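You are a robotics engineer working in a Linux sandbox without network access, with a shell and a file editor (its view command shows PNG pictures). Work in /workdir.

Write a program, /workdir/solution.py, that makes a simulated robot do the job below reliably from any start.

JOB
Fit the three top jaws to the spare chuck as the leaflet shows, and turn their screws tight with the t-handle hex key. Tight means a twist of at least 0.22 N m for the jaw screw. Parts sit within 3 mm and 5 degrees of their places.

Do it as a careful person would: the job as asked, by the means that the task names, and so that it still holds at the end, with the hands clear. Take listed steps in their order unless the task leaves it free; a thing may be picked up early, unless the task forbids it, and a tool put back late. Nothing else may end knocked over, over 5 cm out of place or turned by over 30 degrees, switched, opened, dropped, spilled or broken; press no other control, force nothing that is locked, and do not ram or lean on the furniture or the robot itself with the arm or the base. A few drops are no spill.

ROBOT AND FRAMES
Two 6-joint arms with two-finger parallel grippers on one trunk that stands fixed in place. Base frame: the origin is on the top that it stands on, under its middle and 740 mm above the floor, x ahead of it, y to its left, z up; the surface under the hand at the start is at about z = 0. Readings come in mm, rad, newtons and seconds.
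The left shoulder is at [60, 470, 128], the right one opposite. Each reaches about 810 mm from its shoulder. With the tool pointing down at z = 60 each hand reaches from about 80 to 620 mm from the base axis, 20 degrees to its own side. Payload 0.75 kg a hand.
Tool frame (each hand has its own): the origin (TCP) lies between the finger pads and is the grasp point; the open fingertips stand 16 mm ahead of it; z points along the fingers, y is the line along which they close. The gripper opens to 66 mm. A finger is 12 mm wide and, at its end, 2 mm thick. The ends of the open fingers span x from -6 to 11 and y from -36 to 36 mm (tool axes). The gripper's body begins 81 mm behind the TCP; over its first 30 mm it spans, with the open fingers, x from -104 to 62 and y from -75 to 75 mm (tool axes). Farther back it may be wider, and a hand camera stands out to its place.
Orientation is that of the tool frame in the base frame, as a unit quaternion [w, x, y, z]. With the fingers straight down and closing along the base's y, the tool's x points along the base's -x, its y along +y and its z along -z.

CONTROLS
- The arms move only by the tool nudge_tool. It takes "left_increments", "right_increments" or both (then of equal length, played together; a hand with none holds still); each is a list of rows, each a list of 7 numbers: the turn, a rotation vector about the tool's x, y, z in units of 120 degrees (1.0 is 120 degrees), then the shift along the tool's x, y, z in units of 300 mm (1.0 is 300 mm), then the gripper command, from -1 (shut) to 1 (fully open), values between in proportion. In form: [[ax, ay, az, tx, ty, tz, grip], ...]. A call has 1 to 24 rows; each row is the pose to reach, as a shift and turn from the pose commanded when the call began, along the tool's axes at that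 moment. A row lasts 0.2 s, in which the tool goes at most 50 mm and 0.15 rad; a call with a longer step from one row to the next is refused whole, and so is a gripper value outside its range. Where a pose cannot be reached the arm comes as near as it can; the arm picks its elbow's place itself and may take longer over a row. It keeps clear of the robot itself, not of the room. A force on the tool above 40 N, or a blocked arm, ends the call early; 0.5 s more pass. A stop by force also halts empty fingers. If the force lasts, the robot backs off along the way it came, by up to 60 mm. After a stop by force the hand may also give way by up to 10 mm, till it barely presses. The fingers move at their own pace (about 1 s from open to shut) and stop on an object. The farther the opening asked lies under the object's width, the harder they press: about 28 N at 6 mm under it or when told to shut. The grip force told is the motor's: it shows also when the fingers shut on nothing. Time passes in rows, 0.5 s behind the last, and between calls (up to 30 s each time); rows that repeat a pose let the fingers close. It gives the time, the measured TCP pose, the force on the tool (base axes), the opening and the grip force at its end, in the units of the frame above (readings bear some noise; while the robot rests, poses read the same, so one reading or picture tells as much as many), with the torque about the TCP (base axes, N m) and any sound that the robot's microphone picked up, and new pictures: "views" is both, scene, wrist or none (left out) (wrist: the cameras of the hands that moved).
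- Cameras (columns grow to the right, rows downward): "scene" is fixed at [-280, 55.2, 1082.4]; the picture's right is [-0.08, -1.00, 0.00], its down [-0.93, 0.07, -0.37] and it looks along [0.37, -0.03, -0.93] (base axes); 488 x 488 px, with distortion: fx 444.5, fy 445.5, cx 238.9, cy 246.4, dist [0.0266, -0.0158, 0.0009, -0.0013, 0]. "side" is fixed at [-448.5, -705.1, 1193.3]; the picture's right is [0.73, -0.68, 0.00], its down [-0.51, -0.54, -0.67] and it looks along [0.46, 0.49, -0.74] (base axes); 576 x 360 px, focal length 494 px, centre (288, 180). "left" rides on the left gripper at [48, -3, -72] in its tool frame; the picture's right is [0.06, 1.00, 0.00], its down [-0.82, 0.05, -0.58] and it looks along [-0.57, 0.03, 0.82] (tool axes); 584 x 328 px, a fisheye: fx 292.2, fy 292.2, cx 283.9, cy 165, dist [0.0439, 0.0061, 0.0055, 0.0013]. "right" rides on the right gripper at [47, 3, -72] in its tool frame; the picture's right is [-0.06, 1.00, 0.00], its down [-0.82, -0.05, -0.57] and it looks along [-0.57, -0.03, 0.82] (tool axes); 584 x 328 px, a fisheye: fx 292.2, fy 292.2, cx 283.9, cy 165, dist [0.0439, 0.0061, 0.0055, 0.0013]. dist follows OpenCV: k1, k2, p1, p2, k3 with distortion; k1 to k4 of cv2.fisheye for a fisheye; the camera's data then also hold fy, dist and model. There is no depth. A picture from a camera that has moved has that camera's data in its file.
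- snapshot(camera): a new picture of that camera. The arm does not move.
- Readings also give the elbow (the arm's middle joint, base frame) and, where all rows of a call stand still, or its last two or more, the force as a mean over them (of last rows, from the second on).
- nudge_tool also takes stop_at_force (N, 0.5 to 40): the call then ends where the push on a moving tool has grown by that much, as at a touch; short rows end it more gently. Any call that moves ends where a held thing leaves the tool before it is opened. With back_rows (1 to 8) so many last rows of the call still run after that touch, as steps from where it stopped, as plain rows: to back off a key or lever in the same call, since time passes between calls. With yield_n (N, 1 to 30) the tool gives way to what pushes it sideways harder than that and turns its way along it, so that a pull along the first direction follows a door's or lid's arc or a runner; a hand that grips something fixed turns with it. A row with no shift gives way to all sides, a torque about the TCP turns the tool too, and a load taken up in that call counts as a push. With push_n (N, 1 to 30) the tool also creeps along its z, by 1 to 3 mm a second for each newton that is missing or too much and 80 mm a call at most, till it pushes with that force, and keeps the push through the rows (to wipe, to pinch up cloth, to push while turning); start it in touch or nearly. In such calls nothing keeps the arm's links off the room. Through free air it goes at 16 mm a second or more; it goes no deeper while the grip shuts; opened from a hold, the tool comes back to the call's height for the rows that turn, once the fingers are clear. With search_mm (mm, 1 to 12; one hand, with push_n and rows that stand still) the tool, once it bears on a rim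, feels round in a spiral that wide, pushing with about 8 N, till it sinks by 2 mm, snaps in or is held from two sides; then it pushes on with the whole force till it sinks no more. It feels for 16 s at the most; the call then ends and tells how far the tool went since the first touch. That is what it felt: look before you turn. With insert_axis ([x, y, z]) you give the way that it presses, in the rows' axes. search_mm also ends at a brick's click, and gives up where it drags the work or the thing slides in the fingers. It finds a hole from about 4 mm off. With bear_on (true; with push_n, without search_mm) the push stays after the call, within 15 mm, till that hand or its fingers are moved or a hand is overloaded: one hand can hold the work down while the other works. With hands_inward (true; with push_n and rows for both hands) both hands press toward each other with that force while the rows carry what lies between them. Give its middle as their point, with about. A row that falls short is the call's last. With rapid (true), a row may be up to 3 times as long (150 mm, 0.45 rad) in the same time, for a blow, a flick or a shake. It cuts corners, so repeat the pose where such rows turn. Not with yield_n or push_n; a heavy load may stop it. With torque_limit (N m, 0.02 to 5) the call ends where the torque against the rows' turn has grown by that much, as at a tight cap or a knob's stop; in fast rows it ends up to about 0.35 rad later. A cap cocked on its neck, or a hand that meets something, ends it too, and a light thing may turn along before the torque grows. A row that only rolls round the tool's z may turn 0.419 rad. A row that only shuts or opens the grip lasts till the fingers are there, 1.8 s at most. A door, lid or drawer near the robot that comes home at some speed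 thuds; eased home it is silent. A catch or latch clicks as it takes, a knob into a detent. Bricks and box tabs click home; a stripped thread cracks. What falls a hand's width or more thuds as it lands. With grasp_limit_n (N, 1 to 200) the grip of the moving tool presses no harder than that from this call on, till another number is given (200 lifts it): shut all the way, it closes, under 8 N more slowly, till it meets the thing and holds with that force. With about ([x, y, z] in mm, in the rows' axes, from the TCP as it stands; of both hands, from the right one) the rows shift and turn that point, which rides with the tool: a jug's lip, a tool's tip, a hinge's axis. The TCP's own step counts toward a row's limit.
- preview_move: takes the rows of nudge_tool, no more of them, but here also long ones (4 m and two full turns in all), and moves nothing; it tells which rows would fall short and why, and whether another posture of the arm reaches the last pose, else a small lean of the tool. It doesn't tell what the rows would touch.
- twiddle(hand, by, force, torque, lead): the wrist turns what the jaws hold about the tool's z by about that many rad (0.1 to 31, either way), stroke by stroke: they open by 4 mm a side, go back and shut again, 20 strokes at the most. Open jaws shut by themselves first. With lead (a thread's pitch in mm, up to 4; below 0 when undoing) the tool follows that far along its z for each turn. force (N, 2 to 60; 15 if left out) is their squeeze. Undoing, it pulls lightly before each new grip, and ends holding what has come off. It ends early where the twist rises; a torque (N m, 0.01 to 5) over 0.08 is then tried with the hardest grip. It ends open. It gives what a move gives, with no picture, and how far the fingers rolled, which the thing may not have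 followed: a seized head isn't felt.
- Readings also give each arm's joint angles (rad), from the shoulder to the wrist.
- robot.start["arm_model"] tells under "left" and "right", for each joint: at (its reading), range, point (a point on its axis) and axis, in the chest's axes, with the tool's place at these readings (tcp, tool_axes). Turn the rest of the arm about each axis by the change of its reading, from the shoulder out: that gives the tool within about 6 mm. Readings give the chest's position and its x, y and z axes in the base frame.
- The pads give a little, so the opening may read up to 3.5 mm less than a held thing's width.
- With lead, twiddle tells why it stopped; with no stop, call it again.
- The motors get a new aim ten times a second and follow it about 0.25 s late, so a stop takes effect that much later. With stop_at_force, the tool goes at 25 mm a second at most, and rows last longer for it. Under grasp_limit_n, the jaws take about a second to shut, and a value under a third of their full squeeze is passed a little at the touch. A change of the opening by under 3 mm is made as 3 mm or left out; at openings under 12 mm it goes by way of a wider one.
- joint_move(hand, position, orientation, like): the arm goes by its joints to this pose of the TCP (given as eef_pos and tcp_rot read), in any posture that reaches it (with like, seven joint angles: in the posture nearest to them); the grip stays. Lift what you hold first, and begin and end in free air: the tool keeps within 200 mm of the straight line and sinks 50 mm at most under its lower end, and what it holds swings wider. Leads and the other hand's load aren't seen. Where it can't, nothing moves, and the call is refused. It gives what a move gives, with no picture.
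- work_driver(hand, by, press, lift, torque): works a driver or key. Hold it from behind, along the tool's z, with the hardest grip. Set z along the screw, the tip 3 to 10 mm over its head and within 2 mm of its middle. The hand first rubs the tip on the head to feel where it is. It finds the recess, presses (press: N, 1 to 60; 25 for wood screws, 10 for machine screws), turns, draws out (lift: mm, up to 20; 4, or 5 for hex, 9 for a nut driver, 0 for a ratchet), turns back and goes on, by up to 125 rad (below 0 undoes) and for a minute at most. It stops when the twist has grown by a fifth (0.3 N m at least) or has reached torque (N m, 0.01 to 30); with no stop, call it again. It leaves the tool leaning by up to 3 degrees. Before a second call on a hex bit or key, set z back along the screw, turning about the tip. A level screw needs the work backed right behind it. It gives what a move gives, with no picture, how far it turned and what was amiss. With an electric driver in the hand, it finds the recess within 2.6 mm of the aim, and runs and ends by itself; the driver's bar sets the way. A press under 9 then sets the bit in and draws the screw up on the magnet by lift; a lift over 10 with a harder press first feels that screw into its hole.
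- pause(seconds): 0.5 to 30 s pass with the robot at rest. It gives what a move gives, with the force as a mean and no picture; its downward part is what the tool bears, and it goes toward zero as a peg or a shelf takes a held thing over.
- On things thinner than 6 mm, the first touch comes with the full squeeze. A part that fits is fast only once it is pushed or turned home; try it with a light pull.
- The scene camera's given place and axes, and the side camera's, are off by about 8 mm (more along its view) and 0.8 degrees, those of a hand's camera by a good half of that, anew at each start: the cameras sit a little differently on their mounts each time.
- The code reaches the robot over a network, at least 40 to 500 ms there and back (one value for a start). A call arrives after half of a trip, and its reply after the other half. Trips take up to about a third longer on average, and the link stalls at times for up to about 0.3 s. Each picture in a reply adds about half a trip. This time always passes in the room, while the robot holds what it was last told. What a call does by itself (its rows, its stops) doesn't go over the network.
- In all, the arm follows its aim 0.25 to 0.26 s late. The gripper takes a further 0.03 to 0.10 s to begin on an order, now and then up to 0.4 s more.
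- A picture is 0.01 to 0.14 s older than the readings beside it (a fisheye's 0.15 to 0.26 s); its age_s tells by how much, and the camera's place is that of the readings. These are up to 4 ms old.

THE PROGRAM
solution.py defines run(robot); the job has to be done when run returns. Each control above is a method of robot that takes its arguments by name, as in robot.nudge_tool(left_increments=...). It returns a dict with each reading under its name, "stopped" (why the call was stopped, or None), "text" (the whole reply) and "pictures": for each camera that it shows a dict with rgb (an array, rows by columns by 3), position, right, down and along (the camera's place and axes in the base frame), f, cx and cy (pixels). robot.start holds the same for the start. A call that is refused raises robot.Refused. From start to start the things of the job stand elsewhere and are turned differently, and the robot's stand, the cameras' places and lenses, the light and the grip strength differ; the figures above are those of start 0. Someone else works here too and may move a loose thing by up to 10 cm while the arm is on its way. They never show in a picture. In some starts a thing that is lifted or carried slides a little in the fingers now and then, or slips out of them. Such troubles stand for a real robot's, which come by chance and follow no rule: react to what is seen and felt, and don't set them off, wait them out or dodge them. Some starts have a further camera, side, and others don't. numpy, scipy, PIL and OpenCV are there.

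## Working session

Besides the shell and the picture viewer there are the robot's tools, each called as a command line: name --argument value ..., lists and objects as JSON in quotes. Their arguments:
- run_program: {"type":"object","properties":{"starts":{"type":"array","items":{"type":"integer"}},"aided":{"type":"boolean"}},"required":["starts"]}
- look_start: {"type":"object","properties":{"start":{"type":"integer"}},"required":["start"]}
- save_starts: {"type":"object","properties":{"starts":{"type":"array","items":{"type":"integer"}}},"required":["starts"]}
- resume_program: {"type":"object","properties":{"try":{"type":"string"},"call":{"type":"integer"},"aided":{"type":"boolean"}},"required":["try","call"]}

Start 0 reads:
time: 0.0
left_eef_pos: [410.4, 382.7, 246.3]
left_tcp_rot: [-0.005, 0.001, 1.0, 0.002]
left_contact_force: [0.1, -0.5, -0.7]
left_wrist_torque: [-0.02, -0.05, -0.02]
left_width: 66.1
left_grip_force: 0.0
left_joint angles: [0.244, 0.014, 0.0, 1.494, -0.002, 1.646, 0.243]
left_elbow: [121.8, 455.0, 427.1]
right_eef_pos: [395.9, -469.6, 204.3]
right_tcp_rot: [-0.005, 0.001, 1.0, 0.0]
right_contact_force: [-0.1, -0.1, -0.8]
right_wrist_torque: [0.0, -0.04, 0.06]
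right_width: 66.1
right_grip_force: 0.0
right_joint angles: [0.002, -0.066, 0.0, 1.73, 0.0, 1.491, 0.002]
right_elbow: [99.0, -470.1, 431.0]
chest position: [-0.1, 0.2, 128.0]
chest axes: [[1.0, 0.0, 0.0], [0.0, 1.0, 0.0], [0.0, 0.0, 1.0]]
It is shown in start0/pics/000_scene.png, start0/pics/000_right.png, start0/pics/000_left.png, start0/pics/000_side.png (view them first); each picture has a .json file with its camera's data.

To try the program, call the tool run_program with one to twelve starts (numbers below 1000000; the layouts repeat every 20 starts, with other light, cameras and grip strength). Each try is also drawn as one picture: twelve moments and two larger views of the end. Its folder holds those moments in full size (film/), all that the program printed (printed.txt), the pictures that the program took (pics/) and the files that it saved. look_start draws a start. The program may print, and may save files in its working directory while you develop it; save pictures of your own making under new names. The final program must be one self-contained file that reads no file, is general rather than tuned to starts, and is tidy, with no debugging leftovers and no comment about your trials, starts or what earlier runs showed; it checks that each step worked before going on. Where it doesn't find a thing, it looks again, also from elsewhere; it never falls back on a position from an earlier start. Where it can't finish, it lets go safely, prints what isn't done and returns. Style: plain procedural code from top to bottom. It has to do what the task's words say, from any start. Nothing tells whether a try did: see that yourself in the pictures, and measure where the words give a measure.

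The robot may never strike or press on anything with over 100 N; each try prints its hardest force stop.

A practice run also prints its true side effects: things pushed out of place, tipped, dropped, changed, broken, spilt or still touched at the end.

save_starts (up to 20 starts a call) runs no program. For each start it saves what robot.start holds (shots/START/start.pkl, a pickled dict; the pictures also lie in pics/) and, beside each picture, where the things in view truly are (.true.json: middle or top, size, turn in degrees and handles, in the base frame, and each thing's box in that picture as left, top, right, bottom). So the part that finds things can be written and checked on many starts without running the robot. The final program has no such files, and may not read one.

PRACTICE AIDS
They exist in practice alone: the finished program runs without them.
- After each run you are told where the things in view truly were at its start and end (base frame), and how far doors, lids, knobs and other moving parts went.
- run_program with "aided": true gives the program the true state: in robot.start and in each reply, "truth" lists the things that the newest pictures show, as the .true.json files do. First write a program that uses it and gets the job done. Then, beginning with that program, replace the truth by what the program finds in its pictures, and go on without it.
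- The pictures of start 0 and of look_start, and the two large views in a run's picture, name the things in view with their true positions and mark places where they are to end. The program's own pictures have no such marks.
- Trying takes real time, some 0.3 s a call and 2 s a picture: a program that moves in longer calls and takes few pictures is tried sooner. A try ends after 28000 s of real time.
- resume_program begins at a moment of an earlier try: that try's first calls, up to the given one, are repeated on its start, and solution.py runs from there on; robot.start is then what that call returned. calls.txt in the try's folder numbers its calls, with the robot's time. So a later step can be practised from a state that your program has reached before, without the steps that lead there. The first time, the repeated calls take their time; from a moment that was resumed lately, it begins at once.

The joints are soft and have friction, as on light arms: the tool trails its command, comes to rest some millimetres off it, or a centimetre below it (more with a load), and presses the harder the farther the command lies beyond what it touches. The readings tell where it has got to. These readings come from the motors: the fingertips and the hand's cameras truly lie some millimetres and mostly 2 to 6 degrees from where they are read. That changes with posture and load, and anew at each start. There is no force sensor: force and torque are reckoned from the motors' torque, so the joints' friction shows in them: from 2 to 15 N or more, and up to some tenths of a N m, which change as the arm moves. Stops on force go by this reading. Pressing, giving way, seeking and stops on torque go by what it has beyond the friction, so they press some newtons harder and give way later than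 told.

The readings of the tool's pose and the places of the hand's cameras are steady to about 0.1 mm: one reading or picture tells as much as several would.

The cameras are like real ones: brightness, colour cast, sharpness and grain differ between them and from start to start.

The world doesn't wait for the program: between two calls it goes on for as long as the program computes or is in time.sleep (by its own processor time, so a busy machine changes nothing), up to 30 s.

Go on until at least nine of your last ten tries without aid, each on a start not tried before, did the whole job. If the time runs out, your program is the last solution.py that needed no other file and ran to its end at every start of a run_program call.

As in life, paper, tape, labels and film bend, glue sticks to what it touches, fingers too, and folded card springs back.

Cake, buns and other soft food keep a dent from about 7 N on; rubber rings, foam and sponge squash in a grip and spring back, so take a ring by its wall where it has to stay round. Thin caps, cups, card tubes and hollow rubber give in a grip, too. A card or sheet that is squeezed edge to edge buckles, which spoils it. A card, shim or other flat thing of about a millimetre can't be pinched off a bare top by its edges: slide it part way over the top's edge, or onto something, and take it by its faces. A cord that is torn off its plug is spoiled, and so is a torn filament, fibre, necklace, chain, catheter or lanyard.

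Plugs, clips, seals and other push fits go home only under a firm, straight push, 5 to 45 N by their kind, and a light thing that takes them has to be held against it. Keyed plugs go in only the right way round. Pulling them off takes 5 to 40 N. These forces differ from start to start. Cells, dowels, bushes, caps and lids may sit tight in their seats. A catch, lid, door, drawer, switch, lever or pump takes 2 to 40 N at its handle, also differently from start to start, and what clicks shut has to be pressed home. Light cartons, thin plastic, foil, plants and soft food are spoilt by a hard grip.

```bash
cd /workdir; ls -laR . | head -50; cat start0/pics/*.json; nproc; free -g; python3 -c "import sys,cv2,scipy,numpy;print(sys.version,cv2.__version__,scipy.__version__,numpy.__version__)"; pip list 2>/dev/null
```

```text
.:
total 16
drwxr-xr-x  4 agent agent 4096 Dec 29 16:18 .
drwxr-xr-x 22 root  root  4096 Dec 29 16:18 ..
drwxr-xr-x  2 agent agent 4096 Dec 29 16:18 pics
drwxr-xr-x  3 agent agent 4096 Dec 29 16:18 start0

./pics:
total 8
drwxr-xr-x 2 agent agent 4096 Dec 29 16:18 .
drwxr-xr-x 4 agent agent 4096 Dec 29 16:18 ..

./start0:
total 12
drwxr-xr-x 3 agent agent 4096 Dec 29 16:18 .
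drwxr-xr-x 4 agent agent 4096 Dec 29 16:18 ..
drwxr-xr-x 2 agent agent 4096 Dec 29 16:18 pics

./start0/pics:
total 1104
drwxr-xr-x 2 agent agent   4096 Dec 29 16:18 .
drwxr-xr-x 3 agent agent   4096 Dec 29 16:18 ..
-rw-r--r-- 1 agent agent    269 Jan  1  1970 000_left.json
-rw-r--r-- 1 agent agent 258527 Jan  1  1970 000_left.png
-rw-r--r-- 1 agent agent    270 Jan  1  1970 000_right.json
-rw-r--r-- 1 agent agent 201512 Jan  1  1970 000_right.png
-rw-r--r-- 1 agent agent    275 Jan  1  1970 000_scene.json
-rw-r--r-- 1 agent agent 312111 Jan  1  1970 000_scene.png
-rw-r--r-- 1 agent agent    195 Jan  1  1970 000_side.json
-rw-r--r-- 1 agent agent 320648 Jan  1  1970 000_side.png
{"position": [363.9, 380.0, 317.4], "right": [-0.0588, 0.9982, 0.0053], "down": [0.8228, 0.0454, 0.5666], "along": [0.5654, 0.0377, -0.824], "f": 292.2, "cx": 283.9, "cy": 165.0, "fy": 292.2, "dist": [0.0439, 0.0061, 0.0055, 0.0013], "model": "fisheye", "age_s": 0.228}{"position": [350.3, -466.9, 276.4], "right": [0.0604, 0.9982, 0.0005], "down": [0.8229, -0.05, 0.5659], "along": [0.5649, -0.0338, -0.8244], "f": 292.2, "cx": 283.9, "cy": 165.0, "fy": 292.2, "dist": [0.0439, 0.0061, 0.0055, 0.0013], "model": "fisheye", "age_s": 0.206}{"position": [-280.0, 55.2, 1082.4], "right": [-0.0792, -0.9969, 0.0], "down": [-0.9269, 0.0737, -0.368], "along": [0.3668, -0.0292, -0.9298], "f": 444.5, "cx": 238.9, "cy": 246.4, "fy": 445.5, "dist": [0.0266, -0.0158, 0.0009, -0.0013, 0], "model": "radial", "age_s": 0.044}{"position": [-448.5, -705.1, 1193.3], "right": [0.73, -0.6835, 0.0], "down": [-0.5071, -0.5416, -0.6704], "along": [0.4582, 0.4894, -0.742], "f": 494.5, "cx": 288.0, "cy": 180.0, "age_s": 0.022}2
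               total        used        free      shared  buff/cache   available
Mem:               3           0           3           0           0           3
Swap:              0           0           0
3.13.15 (main, Aug  5 2026, 12:25:43) [GCC 15.3.0] 4.12.0 1.16.1 2.3.5
```

View /workdir/start0/pics/000_scene.png

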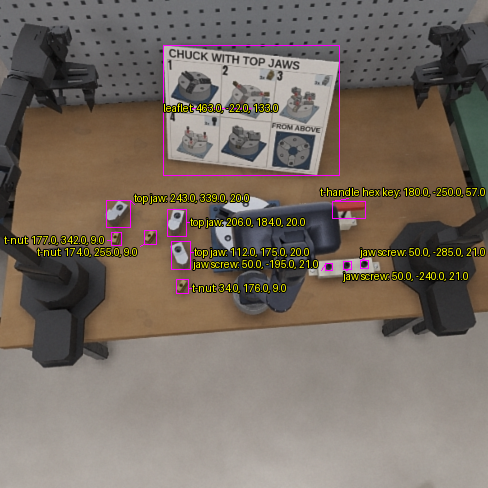

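View /workdir/start0/pics/000_right.png

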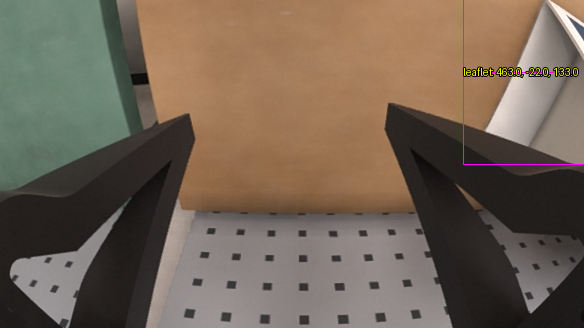

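View /workdir/start0/pics/000_left.png

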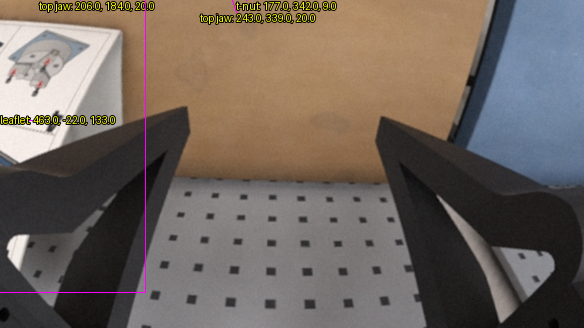

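View /workdir/start0/pics/000_side.png

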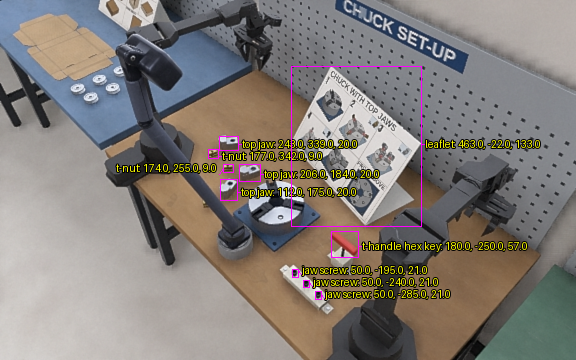

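save_starts --starts '[0,1,2,3,4,5,6,7,8,9,10,11,12,13,14,15,16,17,18,19]'

```text
shots/0: start.pkl, pics/000_scene.true.json, pics/000_right.true.json, pics/000_left.true.json, pics/000_side.true.json
shots/1: start.pkl, pics/000_scene.true.json, pics/000_right.true.json, pics/000_left.true.json, pics/000_side.true.json
shots/2: start.pkl, pics/000_scene.true.json, pics/000_right.true.json, pics/000_left.true.json, pics/000_side.true.json
shots/3: start.pkl, pics/000_scene.true.json, pics/000_right.true.json, pics/000_left.true.json, pics/000_side.true.json
shots/4: start.pkl, pics/000_scene.true.json, pics/000_right.true.json, pics/000_left.true.json, pics/000_side.true.json
shots/5: start.pkl, pics/000_scene.true.json, pics/000_right.true.json, pics/000_left.true.json, pics/000_side.true.json
shots/6: start.pkl, pics/000_scene.true.json, pics/000_right.true.json, pics/000_left.true.json, pics/000_side.true.json
shots/7: start.pkl, pics/000_scene.true.json, pics/000_right.true.json, pics/000_left.true.json, pics/000_side.true.json
shots/8: start.pkl, pics/000_scene.true.json, pics/000_right.true.json, pics/000_left.true.json, pics/000_side.true.json
shots/9: start.pkl, pics/000_scene.true.json, pics/000_right.true.json, pics/000_left.true.json, pics/000_side.true.json
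shots/10: start.pkl, pics/000_scene.true.json, pics/000_right.true.json, pics/000_left.true.json, pics/000_side.true.json
shots/11: start.pkl, pics/000_scene.true.json, pics/000_right.true.json, pics/000_left.true.json, pics/000_side.true.json
shots/12: start.pkl, pics/000_scene.true.json, pics/000_right.true.json, pics/000_left.true.json, pics/000_side.true.json
shots/13: start.pkl, pics/000_scene.true.json, pics/000_right.true.json, pics/000_left.true.json, pics/000_side.true.json
shots/14: start.pkl, pics/000_scene.true.json, pics/000_right.true.json, pics/000_left.true.json, pics/000_side.true.json
shots/15: start.pkl, pics/000_scene.true.json, pics/000_right.true.json, pics/000_left.true.json, pics/000_side.true.json
shots/16: start.pkl, pics/000_scene.true.json, pics/000_right.true.json, pics/000_left.true.json, pics/000_side.true.json
shots/17: start.pkl, pics/000_scene.true.json, pics/000_right.true.json, pics/000_left.true.json, pics/000_side.true.json
shots/18: start.pkl, pics/000_scene.true.json, pics/000_right.true.json, pics/000_left.true.json, pics/000_side.true.json
shots/19: start.pkl, pics/000_scene.true.json, pics/000_right.true.json, pics/000_left.true.json, pics/000_side.true.json
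```

```bash
cd /workdir; ls shots/0 shots/0/pics; cat shots/0/pics/000_side.true.json; echo; cat shots/0/pics/000_scene.true.json; python3 -c "
import pickle
d=pickle.load(open('shots/0/start.pkl','rb'))
for k,v in d.items():
    if k=='pictures':
        for c,p in v.items(): print(c,{a:(b if a!='rgb' else b.shape) for a,b in p.items()})
    else: print(k,repr(v))
"
```

```text
shots/0:
pics
start.pkl

shots/0/pics:
000_left.json
000_left.png
000_left.true.json
000_right.json
000_right.png
000_right.true.json
000_scene.json
000_scene.png
000_scene.true.json
000_side.json
000_side.png
000_side.true.json
{"time_s": 0.0, "things": [{"name": "t-nut", "centre": [34.0, 176.0, 9.0], "size": [30.0, 17.0, 18.0], "yaw": -36.0, "tilt": 0, "foot_top_z": [0.0, 19.0]}, {"name": "top jaw", "centre": [206.0, 184.0, 20.0], "size": [63.0, 30.0, 40.0], "yaw": -16.0, "tilt": 0, "foot_top_z": [0.0, 40.0], "box": [239, 164, 260, 181]}, {"name": "t-nut", "centre": [174.0, 255.0, 9.0], "size": [30.0, 17.0, 18.0], "yaw": -34.0, "tilt": 0, "foot_top_z": [0.0, 19.0], "box": [223, 164, 233, 172]}, {"name": "top jaw", "centre": [112.0, 175.0, 20.0], "size": [63.0, 30.0, 40.0], "yaw": 20.0, "tilt": 0, "foot_top_z": [0.0, 40.0], "box": [220, 179, 237, 200]}, {"name": "t-nut", "centre": [177.0, 342.0, 9.0], "size": [30.0, 17.0, 18.0], "yaw": -16.0, "tilt": 0, "foot_top_z": [0.0, 19.0], "box": [208, 149, 218, 158]}, {"name": "top jaw", "centre": [243.0, 339.0, 20.0], "size": [63.0, 30.0, 40.0], "yaw": -35.0, "tilt": 0, "foot_top_z": [0.0, 40.0], "box": [219, 136, 238, 150]}, {"name": "jaw screw", "centre": [50.0, -195.0, 21.0], "size": [16.0, 16.0, 30.0], "yaw": -90.0, "tilt": 0, "foot_top_z": [6.0, 36.0], "box": [292, 269, 298, 277]}, {"name": "jaw screw", "centre": [50.0, -240.0, 21.0], "size": [16.0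, 16.0, 30.0], "yaw": -90.0, "tilt": 0, "foot_top_z": [6.0, 36.0], "box": [303, 280, 309, 287]}, {"name": "jaw screw", "centre": [50.0, -285.0, 21.0], "size": [16.0, 16.0, 30.0], "yaw": -90.0, "tilt": 0, "foot_top_z": [6.0, 36.0], "box": [315, 291, 321, 299]}, {"name": "t-handle hex key", "centre": [180.0, -250.0, 57.0], "size": [84.0, 18.0, 102.0], "yaw": -90.0, "tilt": 0, "foot_top_z": [6.0, 108.0], "box": [331, 231, 358, 257]}, {"name": "leaflet", "centre": [463.0, -22.0, 133.0], "size": [420.0, 193.0, 265.0], "yaw": -101.0, "tilt": 0, "foot_top_z": [0.0, 265.0], "box": [291, 66, 421, 226]}]}
{"time_s": 0.0, "things": [{"name": "t-nut", "centre": [34.0, 176.0, 9.0], "size": [30.0, 17.0, 18.0], "yaw": -36.0, "tilt": 0, "foot_top_z": [0.0, 19.0], "box": [176, 279, 188, 293]}, {"name": "top jaw", "centre": [206.0, 184.0, 20.0], "size": [63.0, 30.0, 40.0], "yaw": -16.0, "tilt": 0, "foot_top_z": [0.0, 40.0], "box": [167, 209, 186, 236]}, {"name": "t-nut", "centre": [174.0, 255.0, 9.0], "size": [30.0, 17.0, 18.0], "yaw": -34.0, "tilt": 0, "foot_top_z": [0.0, 19.0], "box": [144, 230, 156, 244]}, {"name": "top jaw", "centre": [112.0, 175.0, 20.0], "size": [63.0, 30.0, 40.0], "yaw": 20.0, "tilt": 0, "foot_top_z": [0.0, 40.0], "box": [171, 241, 190, 269]}, {"name": "t-nut", "centre": [177.0, 342.0, 9.0], "size": [30.0, 17.0, 18.0], "yaw": -16.0, "tilt": 0, "foot_top_z": [0.0, 19.0], "box": [111, 232, 121, 245]}, {"name": "top jaw", "centre": [243.0, 339.0, 20.0], "size": [63.0, 30.0, 40.0], "yaw": -35.0, "tilt": 0, "foot_top_z": [0.0, 40.0], "box": [106, 200, 130, 227]}, {"name": "jaw screw", "centre": [50.0, -195.0, 21.0], "size": [16.0, 16.0, 30.0], "yaw": -90.0, "tilt": 0, "foot_top_z": [6.0, 36.0], "box": [325, 263, 332, 270]}, {"name": "jaw screw", "centre": [50.0, -240.0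, 21.0], "size": [16.0, 16.0, 30.0], "yaw": -90.0, "tilt": 0, "foot_top_z": [6.0, 36.0], "box": [343, 261, 351, 269]}, {"name": "jaw screw", "centre": [50.0, -285.0, 21.0], "size": [16.0, 16.0, 30.0], "yaw": -90.0, "tilt": 0, "foot_top_z": [6.0, 36.0], "box": [360, 260, 368, 268]}, {"name": "t-handle hex key", "centre": [180.0, -250.0, 57.0], "size": [84.0, 18.0, 102.0], "yaw": -90.0, "tilt": 0, "foot_top_z": [6.0, 108.0], "box": [332, 201, 365, 218]}, {"name": "leaflet", "centre": [463.0, -22.0, 133.0], "size": [420.0, 193.0, 265.0], "yaw": -101.0, "tilt": 0, "foot_top_z": [0.0, 265.0], "box": [163, 45, 339, 175]}]}stopped None
text 'time: 0.0\nleft_eef_pos: [410.4, 382.7, 246.3]\nleft_tcp_rot: [-0.005, 0.001, 1.0, 0.002]\nleft_contact_force: [0.1, -0.5, -0.7]\nleft_wrist_torque: [-0.02, -0.05, -0.02]\nleft_width: 66.1\nleft_grip_force: 0.0\nleft_joint angles: [0.244, 0.014, 0.0, 1.494, -0.002, 1.646, 0.243]\nleft_elbow: [121.8, 455.0, 427.1]\nright_eef_pos: [395.9, -469.6, 204.3]\nright_tcp_rot: [-0.005, 0.001, 1.0, 0.0]\nright_contact_force: [-0.1, -0.1, -0.8]\nright_wrist_torque: [0.0, -0.04, 0.06]\nright_width: 66.1\nright_grip_force: 0.0\nright_joint angles: [0.002, -0.066, 0.0, 1.73, 0.0, 1.491, 0.002]\nright_elbow: [99.0, -470.1, 431.0]\nchest position: [-0.1, 0.2, 128.0]\nchest axes: [[1.0, 0.0, 0.0], [0.0, 1.0, 0.0], [0.0, 0.0, 1.0]]'
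time 0.0
left_eef_pos [410.4, 382.7, 246.3]
left_tcp_rot [-0.005, 0.001, 1.0, 0.002]
left_contact_force [0.1, -0.5, -0.7]
left_wrist_torque [-0.02, -0.05, -0.02]
left_width 66.1
left_grip_force 0.0
left_joint angles [0.244, 0.014, 0.0, 1.494, -0.002, 1.646, 0.243]
left_elbow [121.8, 455.0, 427.1]
right_eef_pos [395.9, -469.6, 204.3]
right_tcp_rot [-0.005, 0.001, 1.0, 0.0]
right_contact_force [-0.1, -0.1, -0.8]
right_wrist_torque [0.0, -0.04, 0.06]
right_width 66.1
right_grip_force 0.0
right_joint angles [0.002, -0.066, 0.0, 1.73, 0.0, 1.491, 0.002]
right_elbow [99.0, -470.1, 431.0]
chest position [-0.1, 0.2, 128.0]
chest axes [[1.0, 0.0, 0.0], [0.0, 1.0, 0.0], [0.0, 0.0, 1.0]]
scene {'position': array([-280. ,   55.2, 1082.4]), 'right': array([-0.0792, -0.9969,  0.    ]), 'down': array([-0.9269,  0.0737, -0.368 ]), 'along': array([ 0.3668, -0.0292, -0.9298]), 'f': 444.5, 'cx': 238.9, 'cy': 246.4, 'fy': 445.5, 'dist': array([ 0.0266, -0.0158,  0.0009, -0.0013,  0.    ]), 'model': 'radial', 'age_s': 0.044, 'rgb': (488, 488, 3)}
right {'position': array([ 350.3, -466.9,  276.4]), 'right': array([6.040e-02, 9.982e-01, 5.000e-04]), 'down': array([ 0.8229, -0.05  ,  0.5659]), 'along': array([ 0.5649, -0.0338, -0.8244]), 'f': 292.2, 'cx': 283.9, 'cy': 165.0, 'fy': 292.2, 'dist': array([0.0439, 0.0061, 0.0055, 0.0013]), 'model': 'fisheye', 'age_s': 0.206, 'rgb': (328, 584, 3)}
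left {'position': array([363.9, 380. , 317.4]), 'right': array([-0.0588,  0.9982,  0.0053]), 'down': array([0.8228, 0.0454, 0.5666]), 'along': array([ 0.5654,  0.0377, -0.824 ]), 'f': 292.2, 'cx': 283.9, 'cy': 165.0, 'fy': 292.2, 'dist': array([0.0439, 0.0061, 0.0055, 0.0013]), 'model': 'fisheye', 'age_s': 0.228, 'rgb': (328, 584, 3)}
side {'position': array([-448.5, -705.1, 1193.3]), 'right': array([ 0.73  , -0.6835,  0.    ]), 'down': array([-0.5071, -0.5416, -0.6704]), 'along': array([ 0.4582,  0.4894, -0.742 ]), 'f': 494.5, 'cx': 288.0, 'cy': 180.0, 'age_s': 0.022, 'rgb': (360, 576, 3)}
arm_model {'left': {'at': [0.24504, 0.01449, 0.0, 1.4933, -0.00087, 1.64515, 0.24208], 'range': [[-3.05433, 3.05433], [-1.81514, 1.22173], [0.0, 0.0], [0.03491, 3.10669], [-3.05433, 3.05433], [-1.8326, 2.19911], [-3.05433, 3.05433]], 'point': [[60.0, 470.0, -48.0], [60.0, 470.0, 0.0], [60.0, 470.0, 0.0], [122.0, 454.5, 299.1], [315.6, 406.1, 311.8], [412.4, 381.8, 318.1], [411.3, 382.2, 213.3]], 'axis': [[0.0, 0.0, -1.0], [0.2427, 0.9701, 0.0], [0.0, 0.0, 0.0], [0.2427, 0.9701, 0.0], [-0.9682, 0.2422, -0.0631], [0.2426, 0.9701, 0.0009], [0.0107, -0.0036, 0.9999]], 'slides': [False, False, False, False, False, False, False], 'tcp': [410.3, 382.6, 118.3], 'tool_axes': [[-0.9999, 0.0021, 0.0099], [0.0021, 1.0, 0.0036], [-0.0099, 0.0036, -0.9999]]}, 'right': {'at': [0.00122, -0.06702, 0.0, 1.72875, 0.00035, 1.49121, 0.00192], 'range': [[-3.05433, 3.05433], [-1.81514, 1.22173], [0.0, 0.0], [0.03491, 3.10669], [-3.05433, 3.05433], [-1.8326, 2.19911], [-3.05433, 3.05433]], 'point': [[60.0, -470.0, -48.0], [60.0, -470.0, 0.0], [60.0, -470.0, 0.0], [99.3, -470.0, 303.4], [298.5, -469.7, 285.2], [398.1, -469.6, 276.1], [396.9, -469.6, 171.4]], 'axis': [[0.0, 0.0, 1.0], [-0.0012, 1.0, 0.0], [0.0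, 0.0, 0.0], [-0.0012, 1.0, 0.0], [0.9959, 0.0012, -0.0908], [-0.0012, 1.0, 0.0003], [-0.0113, 0.0003, -0.9999]], 'slides': [False, False, False, False, False, False, False], 'tcp': [395.9, -469.5, 76.4], 'tool_axes': [[-0.9999, 0.0015, 0.0105], [0.0015, 1.0, 0.0003], [-0.0105, 0.0003, -0.9999]]}}
```

```bash
cd /workdir; mkdir -p v; python3 -c "
import pickle,cv2,numpy as np
ims=[]
for s in range(20):
    d=pickle.load(open(f'shots/{s}/start.pkl','rb'))
    im=d['pictures']['scene']['rgb'][:,:,::-1].copy()
    cv2.putText(im,str(s),(5,480),0,1,(0,0,255),2)
    ims.append(im)
    print(s,list(d['pictures']),d['pictures']['scene']['position'],d['left_eef_pos'],d['right_eef_pos'],d['chest position'],d['arm_model']['left']['point'][0], im.shape)
for k in range(4):
    a=ims[k*6:k*6+6]
    while len(a)<6:a.append(a[0]*0)
    cv2.imwrite(f'v/m{k}.png',np.vstack([np.hstack(a[:3]),np.hstack(a[3:])]))
"
```

```text
0 ['scene', 'right', 'left', 'side'] [-280.    55.2 1082.4] [410.4, 382.7, 246.3] [395.9, -469.6, 204.3] [-0.1, 0.2, 128.0] [60.0, 470.0, -48.0] (488, 488, 3)
1 ['scene', 'right', 'left', 'side'] [-115.4 -129.7  976.7] [293.5, 199.6, 273.0] [344.6, -82.9, 243.9] [-0.0, -0.1, 128.1] [60.0, 470.0, -48.0] (488, 488, 3)
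2 ['scene', 'right', 'left', 'side'] [-355.6  -84.4 1490.8] [323.1, 418.7, 246.8] [396.0, -470.4, 204.5] [0.1, 0.1, 128.0] [60.0, 470.0, -48.0] (488, 488, 3)
3 ['scene', 'right', 'left', 'side'] [-327.4 -127.5 1495.6] [320.5, 480.3, 272.4] [395.5, -470.1, 204.4] [0.0, -0.1, 127.9] [60.0, 470.0, -48.0] (488, 488, 3)
4 ['scene', 'right', 'left', 'side'] [-151.7  200.7  977.9] [296.6, 194.9, 306.7] [342.0, -92.2, 244.5] [0.1, -0.1, 128.1] [60.0, 470.0, -48.0] (488, 488, 3)
5 ['scene', 'right', 'left', 'side'] [-112.3   70.8 1000. ] [300.8, 187.9, 283.1] [288.4, -32.2, 243.3] [0.0, 0.1, 127.9] [60.0, 470.0, -48.0] (488, 488, 3)
6 ['scene', 'right', 'left', 'side'] [-367.7    8.7 1329. ] [303.9, 182.2, 246.6] [286.5, -47.7, 275.0] [0.0, -0.1, 128.1] [60.0, 470.0, -48.0] (488, 488, 3)
7 ['scene', 'right', 'left', 'side'] [-214.4  333.6 1326.8] [368.8, 280.1, 246.6] [289.4, -15.2, 244.0] [0.0, -0.1, 128.0] [60.0, 470.0, -48.0] (488, 488, 3)
8 ['scene', 'right', 'left', 'side'] [-245.3 -456.8 1427.5] [337.6, 437.6, 302.1] [396.0, -470.1, 204.7] [0.1, 0.2, 128.1] [60.0, 470.0, -48.0] (488, 488, 3)
9 ['scene', 'right', 'left', 'side'] [-329.1    9.1 1472.3] [303.1, 421.1, 323.3] [396.1, -470.1, 204.7] [0.1, -0.1, 127.9] [60.0, 470.0, -48.0] (488, 488, 3)
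10 ['scene', 'right', 'left', 'side'] [-192.3   -8.2 1053.7] [375.3, 390.2, 269.0] [289.8, -16.9, 244.1] [-0.1, 0.0, 128.0] [60.0, 470.0, -48.0] (488, 488, 3)
11 ['scene', 'right', 'left', 'side'] [-132.   -78.5 1076. ] [324.4, 142.1, 245.8] [272.8, -99.4, 289.8] [0.2, 0.0, 128.0] [60.0, 470.0, -48.0] (488, 488, 3)
12 ['scene', 'right', 'left', 'side'] [-134.4   62.9 1124. ] [269.3, 320.9, 331.1] [395.8, -469.4, 205.2] [-0.0, -0.1, 127.9] [60.0, 470.0, -48.0] (488, 488, 3)
13 ['scene', 'right', 'left', 'side'] [-384.5  110.4 1419.6] [308.8, 339.8, 247.0] [395.8, -469.5, 204.0] [0.1, -0.1, 127.9] [60.0, 470.0, -48.0] (488, 488, 3)
14 ['scene', 'right', 'left', 'side'] [-404.5  -98.8 1443.7] [353.1, 413.2, 283.0] [396.1, -469.2, 204.3] [-0.0, -0.0, 127.9] [60.0, 470.0, -48.0] (488, 488, 3)
15 ['scene', 'right', 'left', 'side'] [-101.7 -178.3  971.8] [284.5, 211.9, 317.0] [287.6, -35.1, 244.0] [0.1, 0.0, 128.0] [60.0, 470.0, -48.0] (488, 488, 3)
16 ['scene', 'right', 'left', 'side'] [ 215.7  153.1 1138.4] [264.1, 394.3, 323.0] [395.7, -470.1, 204.3] [0.1, -0.1, 128.0] [60.0, 470.0, -48.0] (488, 488, 3)
17 ['scene', 'right', 'left', 'side'] [-188.1 -352.6 1345.1] [315.9, 314.0, 246.6] [290.3, -10.1, 243.7] [-0.1, -0.0, 128.1] [60.0, 470.0, -48.0] (488, 488, 3)
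18 ['scene', 'right', 'left', 'side'] [ 157.9  -38.8 1013.8] [317.1, 272.5, 246.9] [290.0, -10.5, 244.5] [-0.1, 0.1, 128.0] [60.0, 470.0, -48.0] (488, 488, 3)
19 ['scene', 'right', 'left', 'side'] [-107.   -79.  1138.4] [289.3, 339.5, 269.0] [395.6, -469.5, 204.6] [0.1, -0.0, 128.2] [60.0, 470.0, -48.0] (488, 488, 3)
```

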